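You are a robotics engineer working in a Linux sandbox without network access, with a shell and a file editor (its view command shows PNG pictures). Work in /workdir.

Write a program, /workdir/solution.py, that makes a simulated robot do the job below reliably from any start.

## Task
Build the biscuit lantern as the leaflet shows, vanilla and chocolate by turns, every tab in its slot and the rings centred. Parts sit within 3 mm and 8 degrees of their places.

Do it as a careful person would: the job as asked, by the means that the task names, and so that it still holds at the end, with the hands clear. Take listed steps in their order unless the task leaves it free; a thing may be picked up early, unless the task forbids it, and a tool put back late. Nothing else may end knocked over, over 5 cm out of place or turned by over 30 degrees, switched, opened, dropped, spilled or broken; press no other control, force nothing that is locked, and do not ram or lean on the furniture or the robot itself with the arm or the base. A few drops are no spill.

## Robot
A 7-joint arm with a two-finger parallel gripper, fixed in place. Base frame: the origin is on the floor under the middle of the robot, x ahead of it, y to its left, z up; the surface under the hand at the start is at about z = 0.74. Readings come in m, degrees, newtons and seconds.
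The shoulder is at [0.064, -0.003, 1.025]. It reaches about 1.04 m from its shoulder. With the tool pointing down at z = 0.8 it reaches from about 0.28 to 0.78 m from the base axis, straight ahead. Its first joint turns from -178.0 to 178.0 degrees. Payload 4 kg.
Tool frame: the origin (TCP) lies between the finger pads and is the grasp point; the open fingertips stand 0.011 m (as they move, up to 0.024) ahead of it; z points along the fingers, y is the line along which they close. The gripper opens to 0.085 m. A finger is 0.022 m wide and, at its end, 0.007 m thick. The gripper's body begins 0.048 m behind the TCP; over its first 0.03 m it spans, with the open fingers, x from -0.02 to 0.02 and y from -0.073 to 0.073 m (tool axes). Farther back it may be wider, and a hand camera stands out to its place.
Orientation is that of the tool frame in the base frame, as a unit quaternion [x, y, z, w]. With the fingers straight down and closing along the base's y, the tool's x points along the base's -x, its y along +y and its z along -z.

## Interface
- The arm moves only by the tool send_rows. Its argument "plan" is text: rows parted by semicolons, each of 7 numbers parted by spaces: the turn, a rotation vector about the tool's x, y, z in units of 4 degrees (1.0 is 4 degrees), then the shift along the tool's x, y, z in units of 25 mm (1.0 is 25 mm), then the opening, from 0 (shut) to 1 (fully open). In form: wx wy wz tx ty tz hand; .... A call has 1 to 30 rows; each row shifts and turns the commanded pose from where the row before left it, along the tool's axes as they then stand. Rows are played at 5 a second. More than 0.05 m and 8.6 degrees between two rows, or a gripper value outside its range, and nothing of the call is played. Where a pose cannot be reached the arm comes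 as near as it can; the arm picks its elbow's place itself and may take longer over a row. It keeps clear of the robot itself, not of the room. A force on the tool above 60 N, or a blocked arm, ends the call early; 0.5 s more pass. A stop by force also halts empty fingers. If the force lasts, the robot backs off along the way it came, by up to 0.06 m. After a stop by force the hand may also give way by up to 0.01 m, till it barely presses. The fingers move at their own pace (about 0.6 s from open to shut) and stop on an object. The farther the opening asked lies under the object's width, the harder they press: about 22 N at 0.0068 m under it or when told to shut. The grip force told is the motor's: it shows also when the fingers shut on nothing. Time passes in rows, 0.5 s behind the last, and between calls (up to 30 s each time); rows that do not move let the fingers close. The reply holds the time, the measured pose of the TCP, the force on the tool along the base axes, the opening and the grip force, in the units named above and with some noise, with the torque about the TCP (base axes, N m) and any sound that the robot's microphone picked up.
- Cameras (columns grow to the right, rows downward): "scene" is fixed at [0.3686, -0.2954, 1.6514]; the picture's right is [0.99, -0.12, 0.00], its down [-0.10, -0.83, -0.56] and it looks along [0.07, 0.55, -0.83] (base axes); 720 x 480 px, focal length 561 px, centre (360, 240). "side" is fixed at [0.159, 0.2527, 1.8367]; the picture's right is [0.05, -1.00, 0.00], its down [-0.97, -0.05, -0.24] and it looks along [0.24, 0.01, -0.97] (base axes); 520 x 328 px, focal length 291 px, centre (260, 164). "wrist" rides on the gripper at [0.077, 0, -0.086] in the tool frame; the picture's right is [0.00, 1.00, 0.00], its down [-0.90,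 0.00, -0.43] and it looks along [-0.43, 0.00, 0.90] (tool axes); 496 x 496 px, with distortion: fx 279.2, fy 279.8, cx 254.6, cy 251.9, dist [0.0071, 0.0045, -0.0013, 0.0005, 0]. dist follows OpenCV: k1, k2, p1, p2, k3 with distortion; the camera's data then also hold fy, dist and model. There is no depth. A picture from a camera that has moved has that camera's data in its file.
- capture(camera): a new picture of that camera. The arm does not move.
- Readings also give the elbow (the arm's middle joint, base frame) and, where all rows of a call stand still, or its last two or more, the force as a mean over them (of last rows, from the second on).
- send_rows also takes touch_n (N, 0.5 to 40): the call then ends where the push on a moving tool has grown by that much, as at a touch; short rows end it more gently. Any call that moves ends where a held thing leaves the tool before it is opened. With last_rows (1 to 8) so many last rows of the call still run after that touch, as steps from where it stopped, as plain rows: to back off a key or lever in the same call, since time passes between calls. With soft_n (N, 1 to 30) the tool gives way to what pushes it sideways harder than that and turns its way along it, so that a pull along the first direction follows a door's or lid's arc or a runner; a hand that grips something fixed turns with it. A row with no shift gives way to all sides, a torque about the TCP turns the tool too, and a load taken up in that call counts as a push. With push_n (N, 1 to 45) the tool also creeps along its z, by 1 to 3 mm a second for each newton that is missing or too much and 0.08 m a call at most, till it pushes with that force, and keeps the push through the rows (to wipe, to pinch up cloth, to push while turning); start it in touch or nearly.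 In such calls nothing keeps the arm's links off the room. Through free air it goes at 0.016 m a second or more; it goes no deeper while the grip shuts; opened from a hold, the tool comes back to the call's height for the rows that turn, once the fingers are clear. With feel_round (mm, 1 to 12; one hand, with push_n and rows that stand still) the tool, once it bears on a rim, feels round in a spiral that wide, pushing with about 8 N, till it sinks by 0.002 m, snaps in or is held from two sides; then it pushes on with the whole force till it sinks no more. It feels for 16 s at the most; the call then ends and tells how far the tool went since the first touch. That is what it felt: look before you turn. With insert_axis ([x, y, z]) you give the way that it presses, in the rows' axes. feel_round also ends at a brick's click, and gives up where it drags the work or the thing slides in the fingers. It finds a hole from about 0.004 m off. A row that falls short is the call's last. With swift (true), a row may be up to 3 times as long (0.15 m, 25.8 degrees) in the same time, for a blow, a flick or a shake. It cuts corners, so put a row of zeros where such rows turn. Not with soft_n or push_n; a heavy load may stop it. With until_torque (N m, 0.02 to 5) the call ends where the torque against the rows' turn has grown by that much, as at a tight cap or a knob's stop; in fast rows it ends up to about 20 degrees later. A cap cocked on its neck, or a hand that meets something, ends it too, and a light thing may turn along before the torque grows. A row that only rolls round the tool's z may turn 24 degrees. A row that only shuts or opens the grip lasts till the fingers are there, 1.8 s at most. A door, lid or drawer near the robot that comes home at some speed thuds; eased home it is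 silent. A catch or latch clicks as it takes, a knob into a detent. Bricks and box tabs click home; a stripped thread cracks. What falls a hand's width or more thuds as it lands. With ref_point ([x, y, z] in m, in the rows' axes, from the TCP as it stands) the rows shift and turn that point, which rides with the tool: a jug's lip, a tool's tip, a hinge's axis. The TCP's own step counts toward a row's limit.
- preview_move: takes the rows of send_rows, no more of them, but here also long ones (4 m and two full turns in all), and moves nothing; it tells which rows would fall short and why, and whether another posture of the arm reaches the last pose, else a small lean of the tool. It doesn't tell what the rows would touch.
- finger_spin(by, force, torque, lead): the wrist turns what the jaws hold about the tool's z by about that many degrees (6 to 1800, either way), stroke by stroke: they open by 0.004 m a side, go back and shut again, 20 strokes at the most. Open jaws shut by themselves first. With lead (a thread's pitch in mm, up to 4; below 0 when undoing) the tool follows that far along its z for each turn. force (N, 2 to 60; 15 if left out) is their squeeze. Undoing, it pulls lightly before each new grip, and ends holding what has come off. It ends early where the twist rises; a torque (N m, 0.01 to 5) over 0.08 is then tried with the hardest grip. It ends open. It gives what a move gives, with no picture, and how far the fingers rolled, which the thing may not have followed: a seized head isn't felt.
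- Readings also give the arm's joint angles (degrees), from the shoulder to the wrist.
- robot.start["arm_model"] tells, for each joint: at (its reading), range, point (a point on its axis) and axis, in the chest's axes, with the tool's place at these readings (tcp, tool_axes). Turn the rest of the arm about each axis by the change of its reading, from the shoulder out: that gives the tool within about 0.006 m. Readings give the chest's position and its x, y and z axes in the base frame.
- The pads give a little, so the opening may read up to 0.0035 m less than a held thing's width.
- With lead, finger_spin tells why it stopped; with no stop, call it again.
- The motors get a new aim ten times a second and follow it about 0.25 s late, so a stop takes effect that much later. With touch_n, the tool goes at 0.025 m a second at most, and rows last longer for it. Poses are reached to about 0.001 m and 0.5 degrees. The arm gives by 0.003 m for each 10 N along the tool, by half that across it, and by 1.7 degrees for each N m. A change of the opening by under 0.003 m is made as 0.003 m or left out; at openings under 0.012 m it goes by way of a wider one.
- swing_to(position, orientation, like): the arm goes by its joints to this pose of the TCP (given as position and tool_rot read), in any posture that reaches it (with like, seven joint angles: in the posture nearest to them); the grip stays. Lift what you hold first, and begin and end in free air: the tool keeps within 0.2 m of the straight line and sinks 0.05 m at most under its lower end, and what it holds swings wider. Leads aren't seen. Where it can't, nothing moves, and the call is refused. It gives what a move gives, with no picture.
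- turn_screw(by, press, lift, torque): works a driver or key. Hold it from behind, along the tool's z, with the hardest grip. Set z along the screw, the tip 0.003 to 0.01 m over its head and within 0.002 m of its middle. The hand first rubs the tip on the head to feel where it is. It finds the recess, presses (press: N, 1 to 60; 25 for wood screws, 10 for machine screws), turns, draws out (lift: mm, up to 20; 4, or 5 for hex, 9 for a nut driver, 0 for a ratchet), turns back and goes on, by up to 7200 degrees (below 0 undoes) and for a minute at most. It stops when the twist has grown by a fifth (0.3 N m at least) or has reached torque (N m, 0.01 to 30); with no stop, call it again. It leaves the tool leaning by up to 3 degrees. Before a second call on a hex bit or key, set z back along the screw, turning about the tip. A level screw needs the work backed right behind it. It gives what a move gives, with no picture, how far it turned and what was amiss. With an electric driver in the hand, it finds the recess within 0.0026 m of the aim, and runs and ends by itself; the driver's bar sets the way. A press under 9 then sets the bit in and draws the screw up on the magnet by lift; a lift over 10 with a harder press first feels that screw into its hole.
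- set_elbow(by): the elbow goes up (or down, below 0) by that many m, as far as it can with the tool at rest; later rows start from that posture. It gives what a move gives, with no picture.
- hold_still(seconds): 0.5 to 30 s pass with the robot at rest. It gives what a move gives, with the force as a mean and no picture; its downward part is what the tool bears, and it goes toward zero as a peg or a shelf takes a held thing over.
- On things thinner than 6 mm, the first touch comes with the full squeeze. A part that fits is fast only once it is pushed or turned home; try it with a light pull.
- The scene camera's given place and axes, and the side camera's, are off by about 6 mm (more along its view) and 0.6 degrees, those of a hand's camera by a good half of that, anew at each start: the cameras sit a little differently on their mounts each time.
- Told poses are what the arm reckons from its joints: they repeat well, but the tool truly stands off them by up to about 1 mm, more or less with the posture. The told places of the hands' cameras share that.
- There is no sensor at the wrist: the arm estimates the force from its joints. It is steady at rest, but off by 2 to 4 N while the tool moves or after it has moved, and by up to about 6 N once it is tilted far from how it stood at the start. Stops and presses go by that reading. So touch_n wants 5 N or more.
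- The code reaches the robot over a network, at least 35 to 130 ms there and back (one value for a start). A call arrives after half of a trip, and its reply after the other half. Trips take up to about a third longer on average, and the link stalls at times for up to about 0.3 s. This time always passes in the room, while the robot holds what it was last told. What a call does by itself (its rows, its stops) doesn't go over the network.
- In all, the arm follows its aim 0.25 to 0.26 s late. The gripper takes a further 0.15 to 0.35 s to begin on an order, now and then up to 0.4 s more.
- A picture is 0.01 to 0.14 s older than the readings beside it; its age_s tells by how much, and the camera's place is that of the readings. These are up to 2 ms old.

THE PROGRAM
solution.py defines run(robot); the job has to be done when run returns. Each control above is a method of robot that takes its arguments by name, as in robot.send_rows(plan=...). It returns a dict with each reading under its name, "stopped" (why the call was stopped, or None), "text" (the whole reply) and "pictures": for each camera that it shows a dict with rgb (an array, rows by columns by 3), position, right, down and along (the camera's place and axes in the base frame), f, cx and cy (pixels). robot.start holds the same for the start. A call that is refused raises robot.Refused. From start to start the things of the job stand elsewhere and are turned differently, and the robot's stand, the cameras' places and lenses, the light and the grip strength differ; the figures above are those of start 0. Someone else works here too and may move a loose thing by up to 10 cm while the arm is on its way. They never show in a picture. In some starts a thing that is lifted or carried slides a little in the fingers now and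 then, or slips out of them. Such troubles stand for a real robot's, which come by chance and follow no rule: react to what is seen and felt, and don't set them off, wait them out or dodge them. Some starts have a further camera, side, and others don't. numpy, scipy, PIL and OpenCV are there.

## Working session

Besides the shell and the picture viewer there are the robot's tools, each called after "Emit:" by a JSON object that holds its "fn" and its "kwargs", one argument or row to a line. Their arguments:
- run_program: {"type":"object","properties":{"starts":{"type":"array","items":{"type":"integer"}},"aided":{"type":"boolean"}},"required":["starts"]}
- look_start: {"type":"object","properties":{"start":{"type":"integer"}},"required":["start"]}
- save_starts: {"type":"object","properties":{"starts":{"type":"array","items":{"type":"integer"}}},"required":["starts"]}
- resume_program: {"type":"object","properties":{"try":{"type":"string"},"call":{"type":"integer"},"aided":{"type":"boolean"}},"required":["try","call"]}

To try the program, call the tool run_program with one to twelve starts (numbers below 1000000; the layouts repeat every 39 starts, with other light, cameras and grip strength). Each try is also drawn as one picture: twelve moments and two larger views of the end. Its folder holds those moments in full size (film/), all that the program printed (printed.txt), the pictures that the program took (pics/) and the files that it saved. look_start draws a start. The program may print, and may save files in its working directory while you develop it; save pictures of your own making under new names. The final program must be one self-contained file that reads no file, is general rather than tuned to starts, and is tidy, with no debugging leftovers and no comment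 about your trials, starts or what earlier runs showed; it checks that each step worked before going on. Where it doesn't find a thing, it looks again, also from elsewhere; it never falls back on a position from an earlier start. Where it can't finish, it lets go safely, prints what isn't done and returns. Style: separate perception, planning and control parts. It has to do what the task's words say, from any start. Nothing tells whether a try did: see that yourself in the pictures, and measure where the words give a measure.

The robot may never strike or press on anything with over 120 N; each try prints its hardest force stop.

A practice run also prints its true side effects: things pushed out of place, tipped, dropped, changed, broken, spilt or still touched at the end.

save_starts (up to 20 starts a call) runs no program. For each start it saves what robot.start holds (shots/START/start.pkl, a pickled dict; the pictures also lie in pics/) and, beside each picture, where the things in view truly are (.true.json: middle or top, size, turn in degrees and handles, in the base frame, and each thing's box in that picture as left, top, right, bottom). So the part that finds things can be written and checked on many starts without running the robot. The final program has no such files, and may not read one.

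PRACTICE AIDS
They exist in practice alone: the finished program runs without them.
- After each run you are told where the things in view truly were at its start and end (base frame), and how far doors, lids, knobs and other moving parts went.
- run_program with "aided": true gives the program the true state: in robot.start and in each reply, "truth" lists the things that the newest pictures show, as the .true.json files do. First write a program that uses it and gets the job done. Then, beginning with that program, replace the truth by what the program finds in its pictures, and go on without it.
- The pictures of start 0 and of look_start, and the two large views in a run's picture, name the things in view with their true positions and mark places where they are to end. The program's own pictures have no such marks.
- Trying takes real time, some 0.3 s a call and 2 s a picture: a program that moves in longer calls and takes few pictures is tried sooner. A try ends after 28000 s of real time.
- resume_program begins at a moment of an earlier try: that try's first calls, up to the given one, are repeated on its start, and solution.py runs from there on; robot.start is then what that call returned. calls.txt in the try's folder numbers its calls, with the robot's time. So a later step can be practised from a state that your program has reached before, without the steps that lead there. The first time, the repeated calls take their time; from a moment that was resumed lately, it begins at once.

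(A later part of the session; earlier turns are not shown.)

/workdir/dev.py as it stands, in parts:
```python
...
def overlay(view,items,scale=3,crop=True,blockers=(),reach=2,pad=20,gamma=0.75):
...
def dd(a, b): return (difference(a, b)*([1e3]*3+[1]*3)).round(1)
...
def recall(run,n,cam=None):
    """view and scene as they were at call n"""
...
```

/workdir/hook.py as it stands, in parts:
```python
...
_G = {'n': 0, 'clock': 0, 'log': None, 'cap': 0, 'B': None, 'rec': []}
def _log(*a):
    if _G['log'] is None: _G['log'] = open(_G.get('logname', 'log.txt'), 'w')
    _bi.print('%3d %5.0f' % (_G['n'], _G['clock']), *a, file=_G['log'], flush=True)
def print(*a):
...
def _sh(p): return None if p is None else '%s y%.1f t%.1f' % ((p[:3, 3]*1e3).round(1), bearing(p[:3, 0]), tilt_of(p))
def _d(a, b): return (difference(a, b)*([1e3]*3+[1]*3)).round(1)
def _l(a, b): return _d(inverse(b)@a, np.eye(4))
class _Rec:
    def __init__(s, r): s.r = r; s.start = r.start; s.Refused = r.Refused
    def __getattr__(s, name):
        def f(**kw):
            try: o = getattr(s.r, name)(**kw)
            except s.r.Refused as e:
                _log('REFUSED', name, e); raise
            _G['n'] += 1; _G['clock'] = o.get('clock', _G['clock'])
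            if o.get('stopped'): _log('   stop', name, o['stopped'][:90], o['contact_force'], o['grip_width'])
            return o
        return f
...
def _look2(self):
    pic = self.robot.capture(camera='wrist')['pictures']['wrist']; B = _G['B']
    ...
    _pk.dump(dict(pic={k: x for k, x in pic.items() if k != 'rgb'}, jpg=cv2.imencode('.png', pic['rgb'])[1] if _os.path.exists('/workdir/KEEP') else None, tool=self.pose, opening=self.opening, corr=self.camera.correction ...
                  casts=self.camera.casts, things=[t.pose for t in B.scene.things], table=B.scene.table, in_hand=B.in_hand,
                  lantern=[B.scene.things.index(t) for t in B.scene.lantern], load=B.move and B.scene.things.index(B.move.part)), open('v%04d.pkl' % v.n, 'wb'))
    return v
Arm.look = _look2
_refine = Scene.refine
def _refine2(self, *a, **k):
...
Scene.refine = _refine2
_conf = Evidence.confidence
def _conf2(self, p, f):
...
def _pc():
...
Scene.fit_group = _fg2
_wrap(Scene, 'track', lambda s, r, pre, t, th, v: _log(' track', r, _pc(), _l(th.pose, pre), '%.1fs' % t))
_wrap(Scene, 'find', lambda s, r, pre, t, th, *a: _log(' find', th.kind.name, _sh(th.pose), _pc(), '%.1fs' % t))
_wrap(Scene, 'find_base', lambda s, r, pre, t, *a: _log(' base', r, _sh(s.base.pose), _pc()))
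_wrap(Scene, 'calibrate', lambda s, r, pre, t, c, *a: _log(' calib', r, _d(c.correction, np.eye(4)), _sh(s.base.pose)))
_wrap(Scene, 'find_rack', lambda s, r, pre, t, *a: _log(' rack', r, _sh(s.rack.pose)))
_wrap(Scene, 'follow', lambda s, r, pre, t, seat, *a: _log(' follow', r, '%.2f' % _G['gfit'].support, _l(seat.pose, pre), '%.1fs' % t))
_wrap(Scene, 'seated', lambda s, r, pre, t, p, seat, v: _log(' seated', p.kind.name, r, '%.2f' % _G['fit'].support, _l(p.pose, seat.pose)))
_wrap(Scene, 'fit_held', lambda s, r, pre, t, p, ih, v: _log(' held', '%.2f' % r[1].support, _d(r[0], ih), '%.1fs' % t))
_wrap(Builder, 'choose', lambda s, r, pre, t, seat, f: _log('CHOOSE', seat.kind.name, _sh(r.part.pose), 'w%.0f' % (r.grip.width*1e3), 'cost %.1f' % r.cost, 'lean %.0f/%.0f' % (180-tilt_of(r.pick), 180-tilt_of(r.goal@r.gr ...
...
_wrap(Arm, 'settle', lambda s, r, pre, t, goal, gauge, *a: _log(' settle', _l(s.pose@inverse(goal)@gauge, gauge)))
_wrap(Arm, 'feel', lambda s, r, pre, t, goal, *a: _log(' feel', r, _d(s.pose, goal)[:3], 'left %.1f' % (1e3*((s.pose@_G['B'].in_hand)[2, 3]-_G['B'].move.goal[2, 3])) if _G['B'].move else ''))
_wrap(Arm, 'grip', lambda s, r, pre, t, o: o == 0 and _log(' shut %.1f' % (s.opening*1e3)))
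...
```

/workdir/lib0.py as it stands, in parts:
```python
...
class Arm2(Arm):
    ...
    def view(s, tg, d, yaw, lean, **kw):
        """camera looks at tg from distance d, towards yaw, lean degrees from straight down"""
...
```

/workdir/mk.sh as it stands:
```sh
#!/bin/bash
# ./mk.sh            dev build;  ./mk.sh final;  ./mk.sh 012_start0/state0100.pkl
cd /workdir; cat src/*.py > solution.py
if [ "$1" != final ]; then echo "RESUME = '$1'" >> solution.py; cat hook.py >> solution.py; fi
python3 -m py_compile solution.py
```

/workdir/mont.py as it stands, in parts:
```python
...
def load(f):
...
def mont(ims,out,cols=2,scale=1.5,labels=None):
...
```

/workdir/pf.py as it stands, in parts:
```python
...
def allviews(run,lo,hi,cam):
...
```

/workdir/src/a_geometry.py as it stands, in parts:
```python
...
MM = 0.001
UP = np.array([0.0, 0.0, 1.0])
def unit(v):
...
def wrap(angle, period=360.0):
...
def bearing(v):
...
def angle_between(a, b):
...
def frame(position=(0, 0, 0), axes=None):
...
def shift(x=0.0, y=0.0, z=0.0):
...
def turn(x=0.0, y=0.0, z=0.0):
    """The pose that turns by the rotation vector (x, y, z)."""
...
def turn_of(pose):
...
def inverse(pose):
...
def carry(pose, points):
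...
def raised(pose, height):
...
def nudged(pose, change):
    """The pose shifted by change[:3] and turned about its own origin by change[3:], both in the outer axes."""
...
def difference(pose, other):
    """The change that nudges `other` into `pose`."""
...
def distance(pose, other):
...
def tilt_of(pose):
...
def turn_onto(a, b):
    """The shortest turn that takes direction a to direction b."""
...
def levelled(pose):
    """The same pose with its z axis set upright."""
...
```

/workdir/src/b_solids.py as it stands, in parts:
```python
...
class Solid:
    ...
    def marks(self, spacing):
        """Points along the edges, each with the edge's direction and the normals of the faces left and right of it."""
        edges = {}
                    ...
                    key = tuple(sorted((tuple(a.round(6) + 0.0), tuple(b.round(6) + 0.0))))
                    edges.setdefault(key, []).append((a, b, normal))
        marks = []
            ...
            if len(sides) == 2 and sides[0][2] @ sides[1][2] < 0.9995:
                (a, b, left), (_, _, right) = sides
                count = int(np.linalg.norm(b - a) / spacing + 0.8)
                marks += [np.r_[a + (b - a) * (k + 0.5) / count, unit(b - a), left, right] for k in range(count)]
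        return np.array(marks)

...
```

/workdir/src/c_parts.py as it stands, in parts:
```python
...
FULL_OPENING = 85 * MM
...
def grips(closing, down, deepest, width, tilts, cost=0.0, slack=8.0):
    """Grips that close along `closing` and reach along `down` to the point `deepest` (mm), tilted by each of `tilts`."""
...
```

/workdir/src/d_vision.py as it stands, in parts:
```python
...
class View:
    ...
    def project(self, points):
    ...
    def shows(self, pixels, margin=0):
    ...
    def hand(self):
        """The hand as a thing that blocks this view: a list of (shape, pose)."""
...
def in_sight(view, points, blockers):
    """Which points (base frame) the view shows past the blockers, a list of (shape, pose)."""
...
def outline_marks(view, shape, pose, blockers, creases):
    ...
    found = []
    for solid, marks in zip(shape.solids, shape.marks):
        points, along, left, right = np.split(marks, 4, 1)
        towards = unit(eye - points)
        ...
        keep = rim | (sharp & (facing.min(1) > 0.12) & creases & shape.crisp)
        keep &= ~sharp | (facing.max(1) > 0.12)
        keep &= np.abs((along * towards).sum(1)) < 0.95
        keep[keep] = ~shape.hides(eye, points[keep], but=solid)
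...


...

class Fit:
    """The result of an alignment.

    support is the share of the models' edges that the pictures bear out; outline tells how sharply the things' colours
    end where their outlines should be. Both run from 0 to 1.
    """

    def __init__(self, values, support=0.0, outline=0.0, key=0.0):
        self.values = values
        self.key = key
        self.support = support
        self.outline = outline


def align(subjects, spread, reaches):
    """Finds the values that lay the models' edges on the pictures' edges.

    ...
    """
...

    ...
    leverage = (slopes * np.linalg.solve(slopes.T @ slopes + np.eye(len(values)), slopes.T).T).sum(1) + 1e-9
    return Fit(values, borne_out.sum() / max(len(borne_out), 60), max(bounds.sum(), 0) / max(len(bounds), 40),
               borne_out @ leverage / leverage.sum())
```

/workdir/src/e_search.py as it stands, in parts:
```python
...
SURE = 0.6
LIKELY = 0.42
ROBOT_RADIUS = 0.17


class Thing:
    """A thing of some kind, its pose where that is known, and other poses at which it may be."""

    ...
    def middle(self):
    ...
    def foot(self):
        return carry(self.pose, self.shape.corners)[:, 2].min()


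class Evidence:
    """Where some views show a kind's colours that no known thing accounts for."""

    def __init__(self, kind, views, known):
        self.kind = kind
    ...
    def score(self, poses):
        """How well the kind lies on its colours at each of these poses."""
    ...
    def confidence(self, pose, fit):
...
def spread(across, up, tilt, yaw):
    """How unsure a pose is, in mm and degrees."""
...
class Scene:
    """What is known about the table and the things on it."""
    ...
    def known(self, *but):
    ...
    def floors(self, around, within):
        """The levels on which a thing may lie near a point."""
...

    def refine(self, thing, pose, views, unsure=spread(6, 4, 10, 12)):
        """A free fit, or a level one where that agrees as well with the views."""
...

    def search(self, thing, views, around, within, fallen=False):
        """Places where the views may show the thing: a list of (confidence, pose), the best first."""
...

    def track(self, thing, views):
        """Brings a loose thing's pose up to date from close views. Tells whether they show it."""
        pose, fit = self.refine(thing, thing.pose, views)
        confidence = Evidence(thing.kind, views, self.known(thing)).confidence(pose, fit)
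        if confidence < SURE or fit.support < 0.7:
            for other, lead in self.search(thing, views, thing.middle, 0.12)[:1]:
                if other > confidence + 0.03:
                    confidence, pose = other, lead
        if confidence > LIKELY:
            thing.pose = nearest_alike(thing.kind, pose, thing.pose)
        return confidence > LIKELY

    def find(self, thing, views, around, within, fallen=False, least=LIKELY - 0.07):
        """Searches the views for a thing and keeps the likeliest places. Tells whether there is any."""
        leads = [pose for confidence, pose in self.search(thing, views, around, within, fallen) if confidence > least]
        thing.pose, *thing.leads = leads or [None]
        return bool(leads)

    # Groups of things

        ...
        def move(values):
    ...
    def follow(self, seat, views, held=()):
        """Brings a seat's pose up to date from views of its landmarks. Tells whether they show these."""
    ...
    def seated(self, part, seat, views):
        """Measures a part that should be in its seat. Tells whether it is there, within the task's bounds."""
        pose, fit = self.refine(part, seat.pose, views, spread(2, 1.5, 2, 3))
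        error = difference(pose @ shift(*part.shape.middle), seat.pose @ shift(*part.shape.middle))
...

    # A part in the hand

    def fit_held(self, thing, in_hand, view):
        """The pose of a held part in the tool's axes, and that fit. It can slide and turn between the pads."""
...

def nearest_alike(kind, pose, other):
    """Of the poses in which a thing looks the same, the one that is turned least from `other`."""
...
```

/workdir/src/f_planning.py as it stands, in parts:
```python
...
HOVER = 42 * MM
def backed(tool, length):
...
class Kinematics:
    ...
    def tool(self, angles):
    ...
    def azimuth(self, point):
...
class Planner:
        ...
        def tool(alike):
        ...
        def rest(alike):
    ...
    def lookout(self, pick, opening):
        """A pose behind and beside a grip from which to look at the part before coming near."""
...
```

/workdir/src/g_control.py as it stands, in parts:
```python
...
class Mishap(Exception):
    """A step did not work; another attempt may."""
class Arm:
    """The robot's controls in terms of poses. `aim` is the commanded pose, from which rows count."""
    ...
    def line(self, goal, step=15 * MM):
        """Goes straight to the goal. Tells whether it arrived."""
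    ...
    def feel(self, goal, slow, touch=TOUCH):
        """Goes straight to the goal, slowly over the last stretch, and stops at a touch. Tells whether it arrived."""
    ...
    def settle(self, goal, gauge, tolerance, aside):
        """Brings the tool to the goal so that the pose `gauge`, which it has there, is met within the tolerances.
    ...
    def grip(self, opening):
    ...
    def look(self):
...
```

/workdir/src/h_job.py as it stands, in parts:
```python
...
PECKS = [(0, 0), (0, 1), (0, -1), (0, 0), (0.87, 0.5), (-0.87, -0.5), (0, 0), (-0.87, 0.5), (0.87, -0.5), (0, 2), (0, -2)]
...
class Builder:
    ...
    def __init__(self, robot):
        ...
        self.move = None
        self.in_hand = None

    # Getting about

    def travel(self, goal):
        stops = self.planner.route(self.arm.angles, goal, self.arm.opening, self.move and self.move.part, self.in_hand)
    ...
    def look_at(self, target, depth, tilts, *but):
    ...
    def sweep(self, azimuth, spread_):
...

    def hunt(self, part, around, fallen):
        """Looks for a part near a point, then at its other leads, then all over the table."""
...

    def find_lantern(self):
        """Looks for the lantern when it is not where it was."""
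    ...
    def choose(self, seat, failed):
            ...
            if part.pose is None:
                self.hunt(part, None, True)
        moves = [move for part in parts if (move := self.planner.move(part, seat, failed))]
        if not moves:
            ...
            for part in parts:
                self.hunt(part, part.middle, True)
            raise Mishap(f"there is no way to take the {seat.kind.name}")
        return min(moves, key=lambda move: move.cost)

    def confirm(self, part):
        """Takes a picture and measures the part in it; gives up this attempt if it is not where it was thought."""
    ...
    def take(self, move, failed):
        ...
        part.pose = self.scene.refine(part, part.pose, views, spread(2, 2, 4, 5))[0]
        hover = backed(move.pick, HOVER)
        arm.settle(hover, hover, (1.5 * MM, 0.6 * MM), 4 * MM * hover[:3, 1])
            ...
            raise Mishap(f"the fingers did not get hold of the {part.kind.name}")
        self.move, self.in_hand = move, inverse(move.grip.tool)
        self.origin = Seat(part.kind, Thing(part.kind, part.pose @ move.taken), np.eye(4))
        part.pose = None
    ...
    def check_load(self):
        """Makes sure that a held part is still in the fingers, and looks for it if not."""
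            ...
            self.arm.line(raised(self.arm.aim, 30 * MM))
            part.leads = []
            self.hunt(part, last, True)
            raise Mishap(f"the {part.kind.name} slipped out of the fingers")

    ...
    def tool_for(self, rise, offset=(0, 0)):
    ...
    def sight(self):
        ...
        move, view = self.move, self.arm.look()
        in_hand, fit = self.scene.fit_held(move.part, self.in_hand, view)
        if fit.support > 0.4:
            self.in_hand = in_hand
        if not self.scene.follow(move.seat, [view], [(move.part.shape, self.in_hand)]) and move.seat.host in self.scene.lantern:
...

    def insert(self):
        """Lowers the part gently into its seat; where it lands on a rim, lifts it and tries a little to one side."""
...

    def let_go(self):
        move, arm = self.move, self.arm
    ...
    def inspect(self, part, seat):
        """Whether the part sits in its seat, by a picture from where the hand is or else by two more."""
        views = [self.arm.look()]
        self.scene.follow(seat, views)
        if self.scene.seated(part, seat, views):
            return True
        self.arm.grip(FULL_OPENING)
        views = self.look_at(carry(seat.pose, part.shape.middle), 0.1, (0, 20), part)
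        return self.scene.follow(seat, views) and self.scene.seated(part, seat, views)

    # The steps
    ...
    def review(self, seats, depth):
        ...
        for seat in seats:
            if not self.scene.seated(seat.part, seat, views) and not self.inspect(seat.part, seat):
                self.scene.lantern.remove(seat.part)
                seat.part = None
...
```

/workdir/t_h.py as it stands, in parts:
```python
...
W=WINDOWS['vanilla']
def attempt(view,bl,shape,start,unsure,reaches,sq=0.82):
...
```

View /workdir/v/a.png

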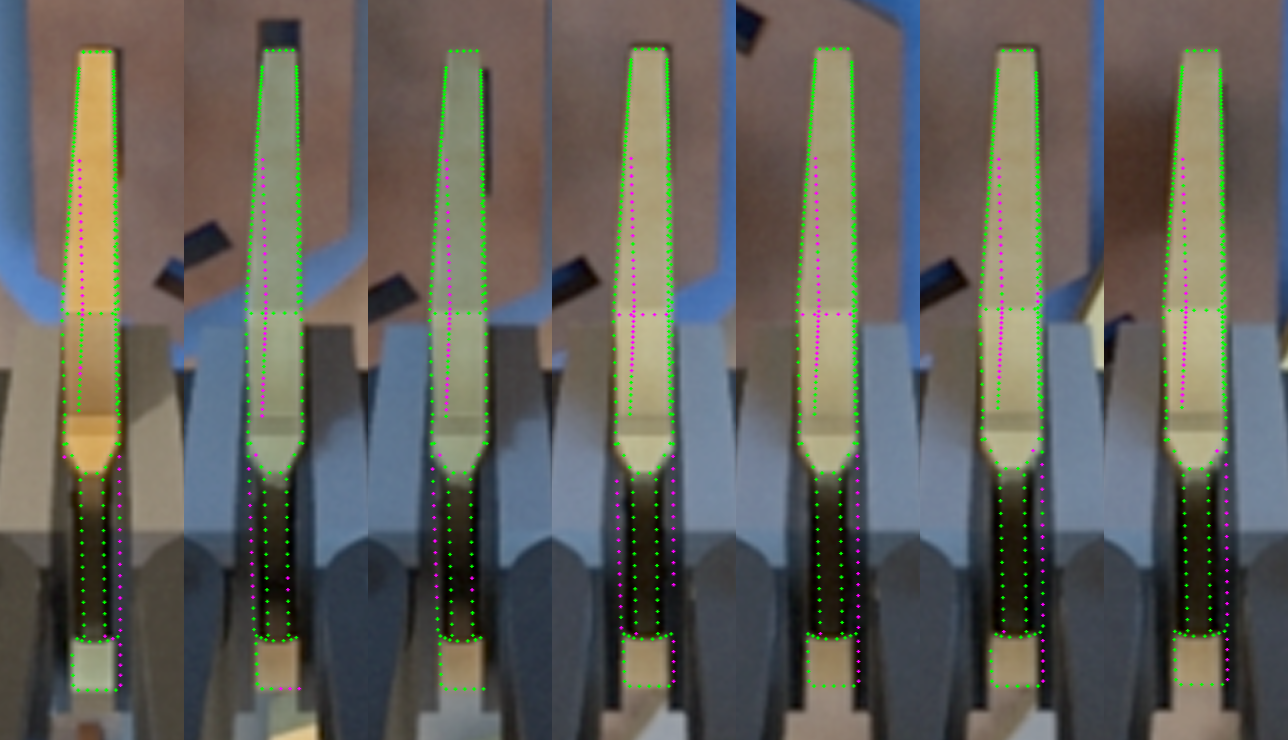

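```bash
cd /workdir; export OMP_NUM_THREADS=1; cat > ed.py <<'E'
class Ed:
    def __init__(s,f): s.f='/workdir/'+f;s.s=open(s.f).read()
    def rep(s,a,b):
        assert s.s.count(a)==1,(s.s.count(a),a);s.s=s.s.replace(a,b);return s
    def span(s,a,b,new):
        i=s.s.index(a);j=s.s.index(b,i+1) if b else len(s.s);s.s=s.s[:i]+new+s.s[j:];return s
    def __enter__(s): return s
    def __exit__(s,t,*a):
        if t is None: open(s.f,'w').write(s.s)
E
python3 - <<'E'
from ed import Ed
with Ed('src/b_solids.py') as e:
    e.rep('''        """Points along the edges, each with the edge's direction and the normals of the faces left and right of it."""''',
'''        """Rows of: a point on an edge, its direction, the normals left and right of it, and whether it rims a hole."""''')
    e.rep('append((a, b, normal))','append((a, b, normal, loop is not face[0]))')
    e.rep('(a, b, left), (_, _, right) = sides','(a, b, left, hole), (_, _, right, _) = sides')
    e.rep('unit(b - a), left, right] for k','unit(b - a), left, right, hole] for k')
with Ed('src/d_vision.py') as e:
    e.rep('points, along, left, right = np.split(marks, 4, 1)','points, along, left, right, hole = np.split(marks, (3, 6, 9, 12), 1)')
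    e.rep('''        keep &= ~sharp | (facing.max(1) > 0.12)
''','''        keep &= ~sharp | (np.where(hole[:, 0], facing[:, 0], facing.max(1)) > 0.12)
''')
E
cat > t_h2.py <<'E'
from t_h import *
import time
rng=np.random.default_rng(0)
for n in (136,138,143,190,195,239,242):
    v,S=recall('012',n);bl=v.hand();p=inverse(W.grips[0].tool)
    q,f,full=attempt(v,bl,W.shape,p,(1.5,.6,1.5,.7,1.5,.7,.1),(5,3,2,2));sq=.82+f.values[6]
    res=[];t=time.time()
    for k in range(150):
        d=rng.normal(0,1,3)*[6,7,10];st=nudged(np.eye(4),[d[0]*MM,0,d[1]*MM,0,d[2],0])@q
        r,g,_=attempt(v,bl,W.shape,st,(4,.3,4,.3,6,.3,.05),(16,9,5,3,2),sq)
        e=dd(r,q);res.append((g.key,g.support,e[0],e[2],e[4]))
    res=np.array(res);ok=(np.abs(res[:,2])<2)&(np.abs(res[:,3])<2.5)
    bad=res[~ok];bad=bad[np.argsort(-bad[:,0]-bad[:,1])]
    print(n,'true %.2f %.2f'%(f.key,f.support),'hit',ok.sum(),res[ok][:,:2].max(0),'bad',bad[0].round(2),bad[1].round(2),'%.0fms'%((time.time()-t)/150*1e3))
E
python3 t_h2.py
```

```text
136 true 0.88 0.87 hit 29 [0.9   0.877] bad [ 0.79  0.83 -2.8   9.2  -0.1 ] [ 0.79  0.82 -0.4   3.2   3.9 ] 13ms
138 true 0.86 0.88 hit 23 [0.889 0.889] bad [ 0.83  0.87 -2.8   9.8   1.6 ] [ 0.82  0.87 -1.4   4.7   0.7 ] 13ms
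143 true 0.91 0.90 hit 18 [0.928 0.904] bad [ 0.85  0.89 -2.8   9.6   1.6 ] [ 0.83  0.87 -3.    1.   -1.4 ] 13ms
190 true 0.83 0.87 hit 27 [0.887 0.866] bad [ 0.83  0.83 -1.7   8.4   6.1 ] [ 0.77  0.83 -1.2   5.8   4.  ] 14ms
195 true 0.83 0.87 hit 25 [0.906 0.884] bad [ 0.84  0.85 -3.2  11.2   1.7 ] [ 0.84  0.85 -3.2  11.2   1.7 ] 14ms
239 true 0.91 0.90 hit 30 [0.923 0.899] bad [ 0.82  0.87 -0.6   2.6   1.7 ] [ 0.81  0.87 -0.5   2.7   1.8 ] 14ms
242 true 0.89 0.88 hit 27 [0.912 0.892] bad [ 0.82  0.85 -1.4   5.1   0.8 ] [ 0.8   0.84 -1.2   5.5   3.5 ] 14ms
```

```bash
cd /workdir; export OMP_NUM_THREADS=1; cat > t_h2.py <<'E'
from t_h import *
import time
rng=np.random.default_rng(0)
def slide(v,bl,full,d0,reaches):
    def posed(x): d=d0+x;return nudged(np.eye(4),[d[0]*MM,0,d[1]*MM,0,d[2],0])
    f=align(lambda x:[(v,W.shape,v.tool@posed(x)@full,bl)],(4,4,6),reaches)
    return d0+f.values,f
for n in (136,138,143,190,195,239,242):
    v,S=recall('012',n);bl=v.hand();p=inverse(W.grips[0].tool)
    q,f,full=attempt(v,bl,W.shape,p,(1.5,.6,1.5,.7,1.5,.7,.1),(5,3,2,2));f=slide(v,bl,full,np.zeros(3),(3,2))[1]
    res=[];t=time.time();loc=[]
    for k in range(150):
        d=rng.normal(0,1,3)*[4,6,8]
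        e,g=slide(v,bl,full,d,(14,8,4,2));res.append((g.key,g.support,*e))
        if k<60: e,g=slide(v,bl,full,d,(4,2));loc.append((g.key,*e))
    res=np.array(res);ok=(np.abs(res[:,2])<2)&(np.abs(res[:,3])<2.5);loc=np.array(loc);lb=(np.abs(loc[:,1])>2)|(np.abs(loc[:,2])>2.5)
    bad=res[~ok];bad=bad[np.argsort(-bad[:,0])]
    print(n,'true %.2f'%(f.key),'hit',ok.sum(),res[ok][:,:2].max(0),'bad',bad[0].round(2),bad[1].round(2),'local bad',np.percentile(loc[lb,0],[50,90,100]).round(2))
E
python3 t_h2.py
```

```text
136 true 0.96 hit 40 [0.958 0.878] bad [ 0.82  0.79 -5.29 -2.08  4.83] [ 0.78  0.79 -5.07 -2.31  4.71] local bad [0.48 0.72 0.78]
138 true 0.87 hit 40 [0.88  0.886] bad [ 0.84  0.8  -5.48  8.83  6.34] [ 0.83  0.8  -2.87  7.16  4.57] local bad [0.5  0.67 0.8 ]
143 true 0.96 hit 43 [0.968 0.903] bad [ 0.91  0.9  -2.08  1.56  1.31] [ 0.89  0.89 -2.01  1.47  1.31] local bad [0.47 0.63 0.76]
190 true 0.84 hit 51 [0.962 0.881] bad [ 0.76  0.73 -8.28 -0.45  8.12] [ 0.75  0.85 -2.01  1.76  1.18] local bad [0.46 0.66 0.73]
195 true 0.84 hit 51 [0.946 0.879] bad [ 0.8   0.87 -2.08  1.76  1.27] [ 0.77  0.79 -5.28 10.7   1.84] local bad [0.45 0.67 0.71]
239 true 0.97 hit 59 [0.977 0.901] bad [ 0.79  0.87 -2.44  2.03  1.46] [ 0.77  0.74 -8.82 -0.12  8.43] local bad [0.49 0.65 0.75]
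242 true 0.96 hit 60 [0.963 0.892] bad [  0.77   0.65 -10.35  -5.49   9.98] [ 0.76  0.85 -2.57  2.16  1.46] local bad [0.46 0.63 0.76]
```

```bash
cd /workdir; export OMP_NUM_THREADS=1; python3 - <<'E'
from ed import Ed
with Ed('src/d_vision.py') as e:
    e.span('class Fit:','def align(','''class Fit:
    """The result of an alignment, with three measures from 0 to 1.

    support is the share of the models' edges that the pictures bear out; key is the same, but with each edge counted by
    how much the result rests on it; outline tells how sharply the things' colours end where their outlines should be.
    """

    def __init__(self, values, support=0.0, key=0.0, outline=0.0):
        self.values = values
        self.support = support
        self.key = key
        self.outline = outline


''')
    e.span('    return Fit(values, borne_out.sum()',None,'''    return Fit(values, borne_out.sum() / max(len(borne_out), 60), borne_out @ leverage / leverage.sum(),
               max(bounds.sum(), 0) / max(len(bounds), 40))


''')
with Ed('src/e_search.py') as e:
    e.rep('ROBOT_RADIUS = 0.17\n','ROBOT_RADIUS = 0.17\nDENT = 1.1 * MM\n')
    e.rep('''and other poses at which it may be."""''','''and other spots at which it may be."""''')
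    e.rep('''        return carry(self.pose, self.shape.corners)[:, 2].min()
''','''        return carry(self.pose, self.shape.corners)[:, 2].min()

    def lose(self, spot):
        """Forgets the pose; the thing is likeliest to be near this spot."""
        self.pose = None
        self.leads.insert(0, np.array(spot))
''')
    e.span('    def refine(','    def search(','''    def rested(self, thing, pose):
        """The pose set flat on the floor or in the stand that it nearly rests on, or None where there is none."""
        up = max((pose[:3, :3] @ rest[2, :3] for rest in thing.kind.rests), key=lambda up: up[2])
        pivot = shift(*thing.shape.middle)
        level = nudged(pose @ pivot, np.r_[0, 0, 0, turn_of(turn_onto(up, UP))]) @ inverse(pivot)
        foot = carry(level, thing.shape.corners)[:, 2].min()
        drops = [floor - foot for floor in self.floors(level[:3, 3], 0)]
        drops += [stand.pose[2, 3] - level[2, 3] for stand in self.sockets + [self.holder]
                  if stand.pose is not None and distance(stand.pose, level) < 10 * MM]
        drop = min(drops, key=abs)
        return raised(level, drop) if angle_between(up, UP) < 10 and abs(drop) < 5 * MM else None

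    def refine(self, thing, pose, views):
        """The fit of a thing at rest near this pose, or a free fit where that agrees better with the views."""
        free = self.fit(thing, pose, views, spread(6, 4, 10, 12), (8, 5, 3, 2, 2))
        starts = [(self.rested(thing, pose), 4, (8, 5, 3, 2)), (self.rested(thing, free[0]), 2, (4, 2, 2))]
        fits = [self.fit(thing, start, views, spread(across, 0.3, 0.01, 8), reaches)
                for start, across, reaches in starts if start is not None]
        flat = max(fits, key=lambda fit: fit[1].support + fit[1].key, default=free)
        return flat if flat[1].support + flat[1].key > free[1].support + free[1].key - 0.16 else free

''')
    e.span('    def track(','    # Groups of things','''    def track(self, thing, views):
        """Brings a loose thing's pose up to date from close views. Tells whether the last of them shows it."""
        pose, _ = self.refine(thing, thing.pose, views)
        _, fit = self.fit(thing, pose, views[-1:], spread(0.5, 0.5, 0.5, 0.5), (2,))
        shown = fit.support > 0.45 and Evidence(thing.kind, views[-1:], self.known(thing)).confidence(pose, fit) > LIKELY - 0.07
        if shown:
            thing.pose = nearest_alike(thing.kind, pose, thing.pose)
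        return shown

    def find(self, thing, views, around, within, fallen=False, least=LIKELY - 0.07):
        """Searches the views for a thing and keeps the likeliest places. Tells whether there is any."""
        poses = [pose for confidence, pose in self.search(thing, views, around, within, fallen) if confidence > least]
        if poses:
            thing.pose, thing.leads = poses[0], [pose[:3, 3] for pose in poses[1:3]]
        return bool(poses)

''')
    e.span('        pose, fit = self.refine(part, seat.pose, views, spread(2, 1.5, 2, 3))','    # A part in the hand','''        pivot = shift(*part.shape.middle)
        pose, fit = self.fit(part, seat.pose, views, spread(2, 0.3, 0.01, 3), (6, 4, 2, 2))
        free = self.fit(part, seat.pose, views, spread(2, 2, 4, 4), (8, 5, 3, 2, 2))
        if free[1].support + free[1].key > fit.support + fit.key + 0.16:
            pose, fit = free
        error = difference(pose @ pivot, seat.pose @ pivot)
        is_round = len(part.kind.alike) > 6
        angle = np.linalg.norm(error[3:5] if is_round else error[3:])
        there = fit.support > 0.45 and np.linalg.norm(error[:2]) < 2 * MM and abs(error[2]) < 2.5 * MM and angle < 6
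        part.pose = frame(np.r_[pose[:2, 3], seat.pose[2, 3]], seat.pose[:3, :3]) if there and is_round else pose
        if fit.support <= 0.45:
            part.lose(seat.pose[:3, 3])
        return there

''')
    e.span('    def fit_held(','def nearest_alike','''    def fit_held(self, thing, in_hand, width, view):
        """The pose of a held part in the tool's axes, and that fit. The pads dent it; it can slide and turn between them."""
        blockers = self.blockers(view, thing)

        def fit_in_hand(posed, unsure, reaches):
            return align(lambda values: [(view, thing.shape, view.tool @ posed(values), blockers)], unsure, reaches)

        def refined(start):
            def dented(values):
                return nudged(np.eye(4), values) @ np.diag([1, 1 - (DENT + values[6]) / width, 1, 1]) @ start

            fit = fit_in_hand(dented, (1.5 * MM, 0.6 * MM, 1.5 * MM, 0.7, 1.5, 0.7, 0.6 * MM), (5, 3, 2, 2))
            return nudged(np.eye(4), fit.values) @ start, dented(fit.values), fit

        def slide(along, down, twist):
            return shift(along, 0, down) @ turn(y=twist)

        def slid(start, reaches):
            fit = fit_in_hand(lambda values: slide(*(start + values)) @ shown, (4 * MM, 4 * MM, 6), reaches)
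            return fit.key + fit.support / 2, slide(*(start + fit.values))

        pose, shown, fit = refined(in_hand)
        merit, _ = slid(np.zeros(3), (3, 2))
        if merit < 1.27:
            starts = self.rng.normal(0, (4 * MM, 6 * MM, 9), (40, 3))
            better, change = max((slid(start, (14, 8, 4, 2)) for start in starts), key=lambda found: found[0])
            if better > merit + 0.08:
                pose, _, fit = refined(change @ pose)
        return pose, fit


''')
with Ed('src/h_job.py') as e:
    e.span('    def hunt(','    def find_lantern','''    def hunt(self, part):
        """Looks for a lost part near its leads, then all over the table."""
        scene = self.scene
        self.arm.grip(FULL_OPENING)
        for spot in part.leads[:3]:
            views = self.look_at(np.r_[spot[:2], scene.table + 0.02], 0.17, (0, 0, 15))
            if views and scene.find(part, views, spot, 0.2, True, SURE - 0.1):
                return
        part.leads = []
        views = self.sweep(self.kinematics.azimuth(scene.base.middle), 81)
        if not scene.find(part, views, scene.base.middle, 0.65, True):
            raise Mishap(f"the {part.kind.name} was not found")

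''')
    e.rep('''                self.hunt(part, None, True)
''','''                self.hunt(part)
''')
    e.rep('''                self.hunt(part, part.middle, True)
            raise Mishap(f"there is no way''','''                part.lose(part.middle)
            raise Mishap(f"there is no way''')
    e.span('    def confirm(','        hover = backed','''    def confirm(self, part, views):
        """Adds a picture to the views and measures the part in them; gives up this attempt if it is not where it was."""
        before = part.pose
        views.append(self.arm.look())
        if not self.scene.track(part, views):
            part.lose(part.middle)
            raise Mishap(f"the {part.kind.name} was not where it was seen")
        change = difference(part.pose @ shift(*part.shape.middle), before @ shift(*part.shape.middle))
        if np.linalg.norm(change[:3]) > 6 * MM or np.linalg.norm(change[3:]) > 14:
            raise Mishap(f"the {part.kind.name} has moved")

    def take(self, move, failed):
        arm, part, views = self.arm, move.part, []
        arm.grip(move.grip.approach_opening)
        self.travel(self.planner.lookout(move.pick, arm.opening))
        self.confirm(part, views)
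        self.travel(backed(move.pick, HOVER))
        self.confirm(part, views)
''')
    e.rep('''        self.move, self.in_hand = move, inverse(move.grip.tool)
''','''        self.move, self.in_hand, self.slid = move, inverse(move.grip.tool), False
''')
    e.rep('''        self.in_hand = None

    # Getting''','''        self.in_hand = None
        self.slid = False
        self.origin = None

    # Getting''')
    e.rep('''            part.leads = []
            self.hunt(part, last, True)
''','''            part.lose(last)
''')
    e.rep('''self.scene.fit_held(move.part, self.in_hand, view)
        if fit.support > 0.4:
''','''self.scene.fit_held(move.part, self.in_hand, move.grip.width, view)
        if fit.support > 0.4:
            self.slid |= distance(in_hand, self.in_hand) > 3 * MM
''')
    e.span('    def insert(','    def let_go','''    def lower(self, limit, touch=Arm.TOUCH):
        """Lowers the part till it touches, to `limit` above its seat at the lowest. Gives the height at which it ends."""
        def height():
            return (self.arm.pose @ self.in_hand)[2, 3] - self.move.goal[2, 3]

        self.arm.feel(raised(self.arm.aim, limit - height()), 0.04, touch)
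        self.check_load()
        return height()

    def sound(self, outward):
        """Finds by touch how low a part hangs that is seen edge on, by setting its foot on the rim of its seat."""
        arm, depth = self.arm, self.move.part.kind.depth
        arm.line(shift(*(9 * MM * outward)) @ self.tool_for(depth + 14 * MM))
        error = self.lower(depth - 14 * MM) - depth
        sight = unit(carry(self.in_hand, -depth * UP) - self.planner.eye)
        if abs(error) > 1.5 * MM:
            self.in_hand = shift(*(-sight * error / (arm.pose[2, :3] @ sight))) @ self.in_hand
        arm.line(raised(arm.aim, 4 * MM), 5 * MM)
        self.slid = False

    def insert(self):
        """Lowers the part gently into its seat; where it lands on a rim, lifts it and tries a little to one side."""
        arm, kind, goal = self.arm, self.move.part.kind, self.move.goal
        outward = goal[:3, 1] * np.sign(goal[:3, 1] @ (goal[:3, 3] - self.scene.base.middle) + MM)
        aside = 4 * MM * (outward if len(kind.alike) == 2 else np.array([1.0, 1.0, 0.0]))
        for count, peck in enumerate(PECKS):
            if peck == (0, 0) and not self.sight():
                return False
            if self.slid and self.move.grip.width < 10 * MM:
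                self.sound(outward)
            above = self.tool_for(kind.depth + 3 * MM, kind.play * peck)
            arm.settle(above, above @ self.in_hand, kind.play * 0.4, aside)
            self.check_load()
            left = self.lower(-9 * MM, Arm.TOUCH + count // 3)
            if -4.5 * MM < left < (min(3.5 * MM, kind.depth * 0.45) if kind.depth else 4 * MM):
                return True
            self.slid |= left < 0
            arm.line(raised(arm.aim, max(kind.depth - left, 0) + 3 * MM), 5 * MM)
            self.check_load()
        return False

''')
    e.rep('''        if self.scene.seated(part, seat, views):
            return True
''','''        if self.scene.seated(part, seat, views):
            return True
        part.pose = seat.pose if part.pose is None else part.pose
''')
    e.rep('''        return self.scene.follow(seat, views) and self.scene.seated(part, seat, views)
''','''        self.scene.follow(seat, views)
        return self.scene.seated(part, seat, views)
''')
    e.rep('''            if not self.scene.seated(seat.part, seat, views) and not self.inspect(seat.part, seat):
''','''            if not self.scene.seated(seat.part, seat, views) and not self.inspect(seat.part, seat):
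''')
with Ed('hook.py') as e:
    e.rep("""            _G['n'] += 1; _G['clock'] = o.get('clock', _G['clock'])
""","""            _G['n'] += 1; _G['clock'] = o.get('clock', _G['clock'])
            if o.get('truth') and name == 'capture': _G['truth'] = o['truth']
""")
    e.rep("class _Rec:","""def _tr(th, pose):
    T = _G.get('truth')
    if not T or pose is None: return ''
    T = T['things'] if isinstance(T, dict) else T
    key = th.kind.name.split()[-1].replace('finial', 'crescent|finial').replace('candle', 'candle|light'); m = carry(pose, th.shape.middle)
    import re
    c = [t for t in T if re.search(key, t['name']) and 'centre' in t]
    if not c: return 'T?'
    t = min(c, key=lambda t: np.linalg.norm(t['centre']-m)); e = (m-t['centre'])*1e3
    return 'T%s y%.0f t%s' % ((e@levelled(pose)[:3, :3] if tilt_of(pose) < 30 and len(th.kind.alike) == 2 else e).round(1), wrap(bearing(pose[:3, 0])-t.get('yaw', 0), 360/len(th.kind.alike)), t.get('tilt'))
def _f(f): return '%.2f/%.2f' % (f.support, f.key)
class _Rec:""")
    e.rep("casts=self.camera.casts, things","truth=_G.get('truth'), casts=self.camera.casts, things")
    e.span("_refine = Scene.refine","_conf = Ev","""_fit = Scene.fit
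def _fit2(self, *a, **k):
    r = _fit(self, *a, **k); _G.setdefault('fits', []).append(r[1]); _G['fits'] = _G['fits'][-4:]; return r
Scene.fit = _fit2
def _fs(n): return ' '.join(_f(f) for f in _G.pop('fits')[-n:])
""")
    e.rep("_log(' track', r, _pc(), _l(th.pose, pre), '%.1fs' % t)","_log(' track', r, _fs(4), _pc(), _l(th.pose, pre), _tr(th, th.pose))")
    e.rep("_sh(th.pose), _pc(), '%.1fs' % t))\n_wrap(Scene, 'find_base'","_sh(th.pose), _pc(), '%.1fs' % t))\n_wrap(Scene, 'find_base'")
    e.rep("'%.2f' % _G['gfit'].support, _l(seat.pose, pre), '%.1fs' % t)","_f(_G['gfit']), _l(seat.pose, pre), _tr(seat.host, seat.host.pose))")
    e.rep("r, '%.2f' % _G['fit'].support, _l(p.pose, seat.pose))","r, _fs(2), p.pose is not None and _l(p.pose, seat.pose), _tr(p, p.pose))")
    e.rep("p, ih, v: _log(' held', '%.2f' % r[1].support, _d(r[0], ih), '%.1fs' % t)","p, ih, w, v: _log(' held', _f(r[1]), _d(r[0], ih), 'dent %.1f' % ((r[1].values[6]+DENT)*1e3), '%.1fs' % t, _tr(p, v.tool@r[0]))")
    e.rep("def _d(a, b): return (difference(a, b)*([1e3]*3+[1]*3)).round(1)","def _d(a, b): return ' '.join('%.1f' % x for x in difference(a, b)*([1e3]*3+[1]*3)).join('[]')")
    e.rep("_d(s.pose, goal)[:3], ","")
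    e.rep("'left %.1f' % (1e3*((s.pose@_G['B'].in_hand)[2, 3]-_G['B'].move.goal[2, 3])) if _G['B'].move else ''","'left %.1f' % (1e3*((s.pose@_G['B'].in_hand)[2, 3]-_G['B'].move.goal[2, 3])) if _G['B'].move else _d(s.pose, goal)")
    e.rep("o['stopped'][:90]","o['stopped'][:45]")
    e.rep("_bi.print('%3d %5.0f' % (_G['n'], _G['clock']), *a, file","_bi.print('%3d %4.0f' % (_G['n'], _G['clock']), *[str(x).replace('np.float64', '').replace('np.float32', '') for x in a], file")
E
python3 -c "
import json
print({t['name'] for f in ('scene','side') for t in json.load(open('shots/4/pics/000_%s.true.json'%f))['things']})"; ./mk.sh && python3 t_r.py 2>&1 | tail -70 | cut -c1-170 | head -40
```

```text
{'chocolate leaf biscuit', 'chocolate window biscuit', 'largest ring biscuit', 'vanilla leaf biscuit', 'roof biscuit', 'battery candle', 'large ring biscuit', 'vanilla window biscuit'}
```

```bash
cd /workdir; export OMP_NUM_THREADS=1; cat t_r.py; python3 -c "
import json,glob
print({t['name'] for f in glob.glob('shots/*/pics/000_scene.true.json') for t in json.load(open(f))['things']})"
```

```text
from t_s import *
for n in map(int,sys.argv[1:]):
    cam,V=survey(n);S=Scene();C=np.array([.06,0,0.]);t=time.time()
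    st=truth.start(n);ok=[]
    for name,p in st['pictures'].items():
        S0=Scene();ok.append((name,S0.find_base([View(p)],C,.8) and S0.base.pose[:2,3]))
    print(n,ok,round(time.time()-t,1))
    print(S.find_base(V,C,.8),S.calibrate(cam,V,False),show(S.base.pose),S.find_rack(V),show(S.rack.pose),round(time.time()-t,1))
    S.find_leaflet(V);print('leaflet',show(inverse(S.rack.pose)@S.leaflet.pose),round(time.time()-t,1))
    for th in S.parts[12:]:
        r=S.search(th,V,S.base.middle,.55)
        if r: th.pose=r[0][1]
        print('  ',th.kind.name,show(th.pose) if r else None,[(round(s,2),*(p[:2,3]*1e3).astype(int).tolist()) for s,p in r][:3],round(time.time()-t,1))
    pickle.dump((cam.correction,[(t.kind.name,t.pose) for t in S.things]),open('sv%d.pkl'%n,'wb'))
{'chocolate leaf biscuit', 'vanilla leaf biscuit', 'largest ring biscuit', 'vanilla window biscuit', 'battery candle', 'chocolate window biscuit', 'large ring biscuit', 'roof biscuit'}
```

```bash
cd /workdir; export OMP_NUM_THREADS=1; python3 t_r.py 4 11 2>&1 | sed 's/np.float64//g' | cut -c1-170
```

```text
4 [('scene', array([0.47 , 0.082])), ('wrist', array([0.47 , 0.101])), ('side', array([0.457, 0.107]))] 0.9
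True True [469.2  99.8 764. ] yaw -120.0 tilt 0.0 True [ 455.7 -170.6  740.2] yaw -88.9 tilt 0.0 3.7
leaflet [-159.6  226.    -0.2] yaw 1.6 tilt 0.0 4.3
   roof [366.9 356.8 763.8] yaw -122.5 tilt 0.0 [(0.59, 366, 356), (0.17, 630, 483)] 5.4
   finial [ 286.4 -135.   766.9] yaw -23.3 tilt 0.0 [(0.69, 286, -134)] 7.1
   candle [314.6 -78.3 749.5] yaw -89.9 tilt 0.0 [(0.45, 314, -78), (0.24, 718, 262), (0.24, 732, 271)] 12.9
   largest ring [535.9 308.4 760.7] yaw 60.4 tilt 0.0 [(0.58, 535, 308), (0.19, 452, 482)] 14.7
   large ring [613.8 428.8 760.6] yaw -128.5 tilt 0.0 [(0.65, 613, 428), (0.25, 320, 508)] 16.9
   middle ring [440.8 491.6 760.7] yaw -72.1 tilt 0.0 [(0.51, 440, 491)] 18.9
   small ring [329.7 495.4 760.6] yaw 112.7 tilt 0.0 [(0.54, 329, 495), (0.33, 346, 322), (0.16, 718, -31)] 21.3
   smallest ring [516.8 395.3 761.1] yaw -107.6 tilt 0.0 [(0.45, 516, 395)] 23.2
11 [('scene', array([0.305, 0.427])), ('wrist', False), ('side', array([0.312, 0.445]))] 0.7
True True [297.2 438.2 764. ] yaw -135.0 tilt 0.0 True [492.5 234.1 740.4] yaw -42.6 tilt 0.0 3.7
leaflet [-174.3  252.8   -0.4] yaw 9.7 tilt 0.0 4.5
   roof [ 67.5 519.4 764.4] yaw -72.7 tilt 0.0 [(0.6, 67, 519), (0.27, 138, 843)] 5.5
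   finial [526.6 209.  766.6] yaw 130.8 tilt 0.0 [(0.62, 526, 208)] 7.2
   candle [281.4 218.1 747.1] yaw -178.4 tilt 25.8 [(0.58, 281, 218), (0.43, 292, 699), (0.35, 367, 819)] 13.0
   largest ring [207.3 616.6 760.8] yaw -44.2 tilt 0.0 [(0.58, 207, 616), (0.21, -8, 729)] 15.1
   large ring [134.3 798.7 761.6] yaw -145.6 tilt 13.9 [(0.58, 134, 798), (0.24, -87, 571)] 16.9
   middle ring [-16.4 700.9 768.3] yaw 23.7 tilt 90.0 [(0.31, -16, 700), (0.22, 77, 655)] 19.0
   small ring [-86.7 583.7 761. ] yaw -55.4 tilt 0.0 [(0.57, -86, 583)] 20.7
   smallest ring [ 74.  644.5 761. ] yaw -53.9 tilt 0.0 [(0.45, 73, 644)] 22.6
```

```bash
cd /workdir; export OMP_NUM_THREADS=1; cat t_s.py | head -20; cat > t_a.py <<'E'
from pf import *
from dev import _sh
v0,S=recall('012',39);V=[v for n,v,s in allviews('012',0,25,v0.camera)]
ims=[]
for th in S.parts[12:]:
    if th.pose is None: continue
    E=Evidence(th.kind,V,S.known(th))
    p,f=S.refine(th,th.pose,V);q,g=S.fit(th,th.pose,V,spread(6,4,10,12),(8,5,3,2,2))
    print(th.kind.name,_sh(p),np.round([f.support,f.key,f.outline,E.score([p])[0]],2),_sh(q),np.round([g.support,g.key,g.outline],2))
    v=min([v for v in V if v.shows(v.project(th.middle),40) and in_sight(v,th.middle[None],v.hand())[0]],key=lambda v:np.linalg.norm(v.pose[:3,3]-th.middle))
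    im=overlay(v,[(th.shape,p)],6,pad=6);ims.append(cv2.resize(im,(340,340)))
mont(ims,'v/a.png',4,1,None)
E
python3 t_a.py
```

```text
from dev import *
import time,truth
def survey(n,run='010'):
    cam=Camera();V=[capview(f,cam) for f in sorted(glob.glob('runs/%s_start%d/cap_*.pkl'%(run,n)))]
    return cam,[v for v in V if v.tool is not None]
def show(p): return '%s yaw %.1f tilt %.1f'%((p[:3,3]*1e3).round(1),bearing(p[:3,0]),tilt_of(p))
if __name__=='__main__':
  for n in map(int,sys.argv[1:]):
    cam,V=survey(n);S=Scene();C=np.array([.35,0,0.]);t=time.time()
    base=S.add(BASE);r=S.search(base,V,C,0.85,[0.753]);base.pose=r[0][0];print(n,'base',[(show(p),round(s,2)) for p,s in r],round(time.time()-t,1))
    B0=levelled(base.pose)
    def subj(x):
        cam.correction=nudged(np.eye(4),x[:6]);return [(v,BASE.shape,nudged(B0,x[6:]),v.hand()) for v in V]
    f=align(subj,[.004,.004,.008,.5,.5,.5,.01,.01,.005,.1,.1,5],[8,5,3,2,2]);subj(f.values);base.pose=nudged(B0,f.values[6:]);print(f.values[:6]*([1e3]*3+[1]*3),show(base.pose),f.support)
    ev=Evidence(RACK,V,S.known());g=[ev.swarm(s,np.eye(4),[.74],S.rng) for s in ev.seeds([.79],5,C,.85)];print([(round(s,2),show(p)) for s,p in g],round(time.time()-t,1))
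    R=max(g,key=lambda a:a[0])[1]
    f=align(lambda x:[(v,k.shape,nudged(R,x)@pl,v.hand()) for v in V for k,pl in RACK_PLACES],spread(8,1,.1,4),(8,5,3,2));R=nudged(R,f.values);print('rack',show(R),f.support,round(time.time()-t,1))
    S.add(RACK,R)
    for k,pl in RACK_PLACES:S.add(k,R@pl);S.add(SOCKET,R@pl)
    T=truth.things(n);print('  true',np.mean([a['centre'] for a in T if 'wind' in a['name'] or 'leaf' in a['name']],0)*1e3,[(a['name'][:9],a['centre'],a['yaw'],a['tilt']) for a in T if not('wind' in a['name'] or 'leaf' in a['name'])])
roof [367.1 356.7 763.8] y-62.4 t0.0 [0.87 0.88 0.45 0.65] [367.1 356.7 763.8] y-62.4 t0.1 [0.87 0.89 0.45]
finial [ 286.4 -135.   766.6] y-23.7 t0.0 [0.77 0.79 0.58 0.64] [ 286.5 -135.1  767.5] y-23.8 t0.3 [0.8  0.82 0.58]
candle [303.1 -70.8 752.5] y46.2 t33.4 [0.5  0.51 0.48 0.46] [303.1 -70.8 752.5] y46.2 t33.4 [0.5  0.51 0.48]
largest ring [536.2 308.3 760.2] y-52.0 t0.0 [0.89 0.9  0.74 0.64] [536.3 308.5 760.3] y-52.3 t2.0 [0.9  0.91 0.76]
large ring [614. 429. 760.] y-151.5 t0.0 [0.73 0.73 0.58 0.55] [614.2 429.2 759.7] y-151.7 t0.8 [0.74 0.74 0.6 ]
middle ring [440.8 491.6 760.4] y108.7 t0.0 [0.91 0.91 0.68 0.56] [440.7 491.8 760.7] y108.2 t2.8 [0.91 0.92 0.67]
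small ring [329.9 495.3 760.2] y-155.5 t0.0 [0.74 0.7  0.66 0.54] [329.9 495.5 760.1] y-156.2 t1.3 [0.74 0.76 0.66]
smallest ring [517.  395.3 760.5] y-66.0 t0.0 [0.86 0.88 0.48 0.47] [517.1 396.  760.4] y-68.3 t7.2 [0.88 0.9  0.54]
```

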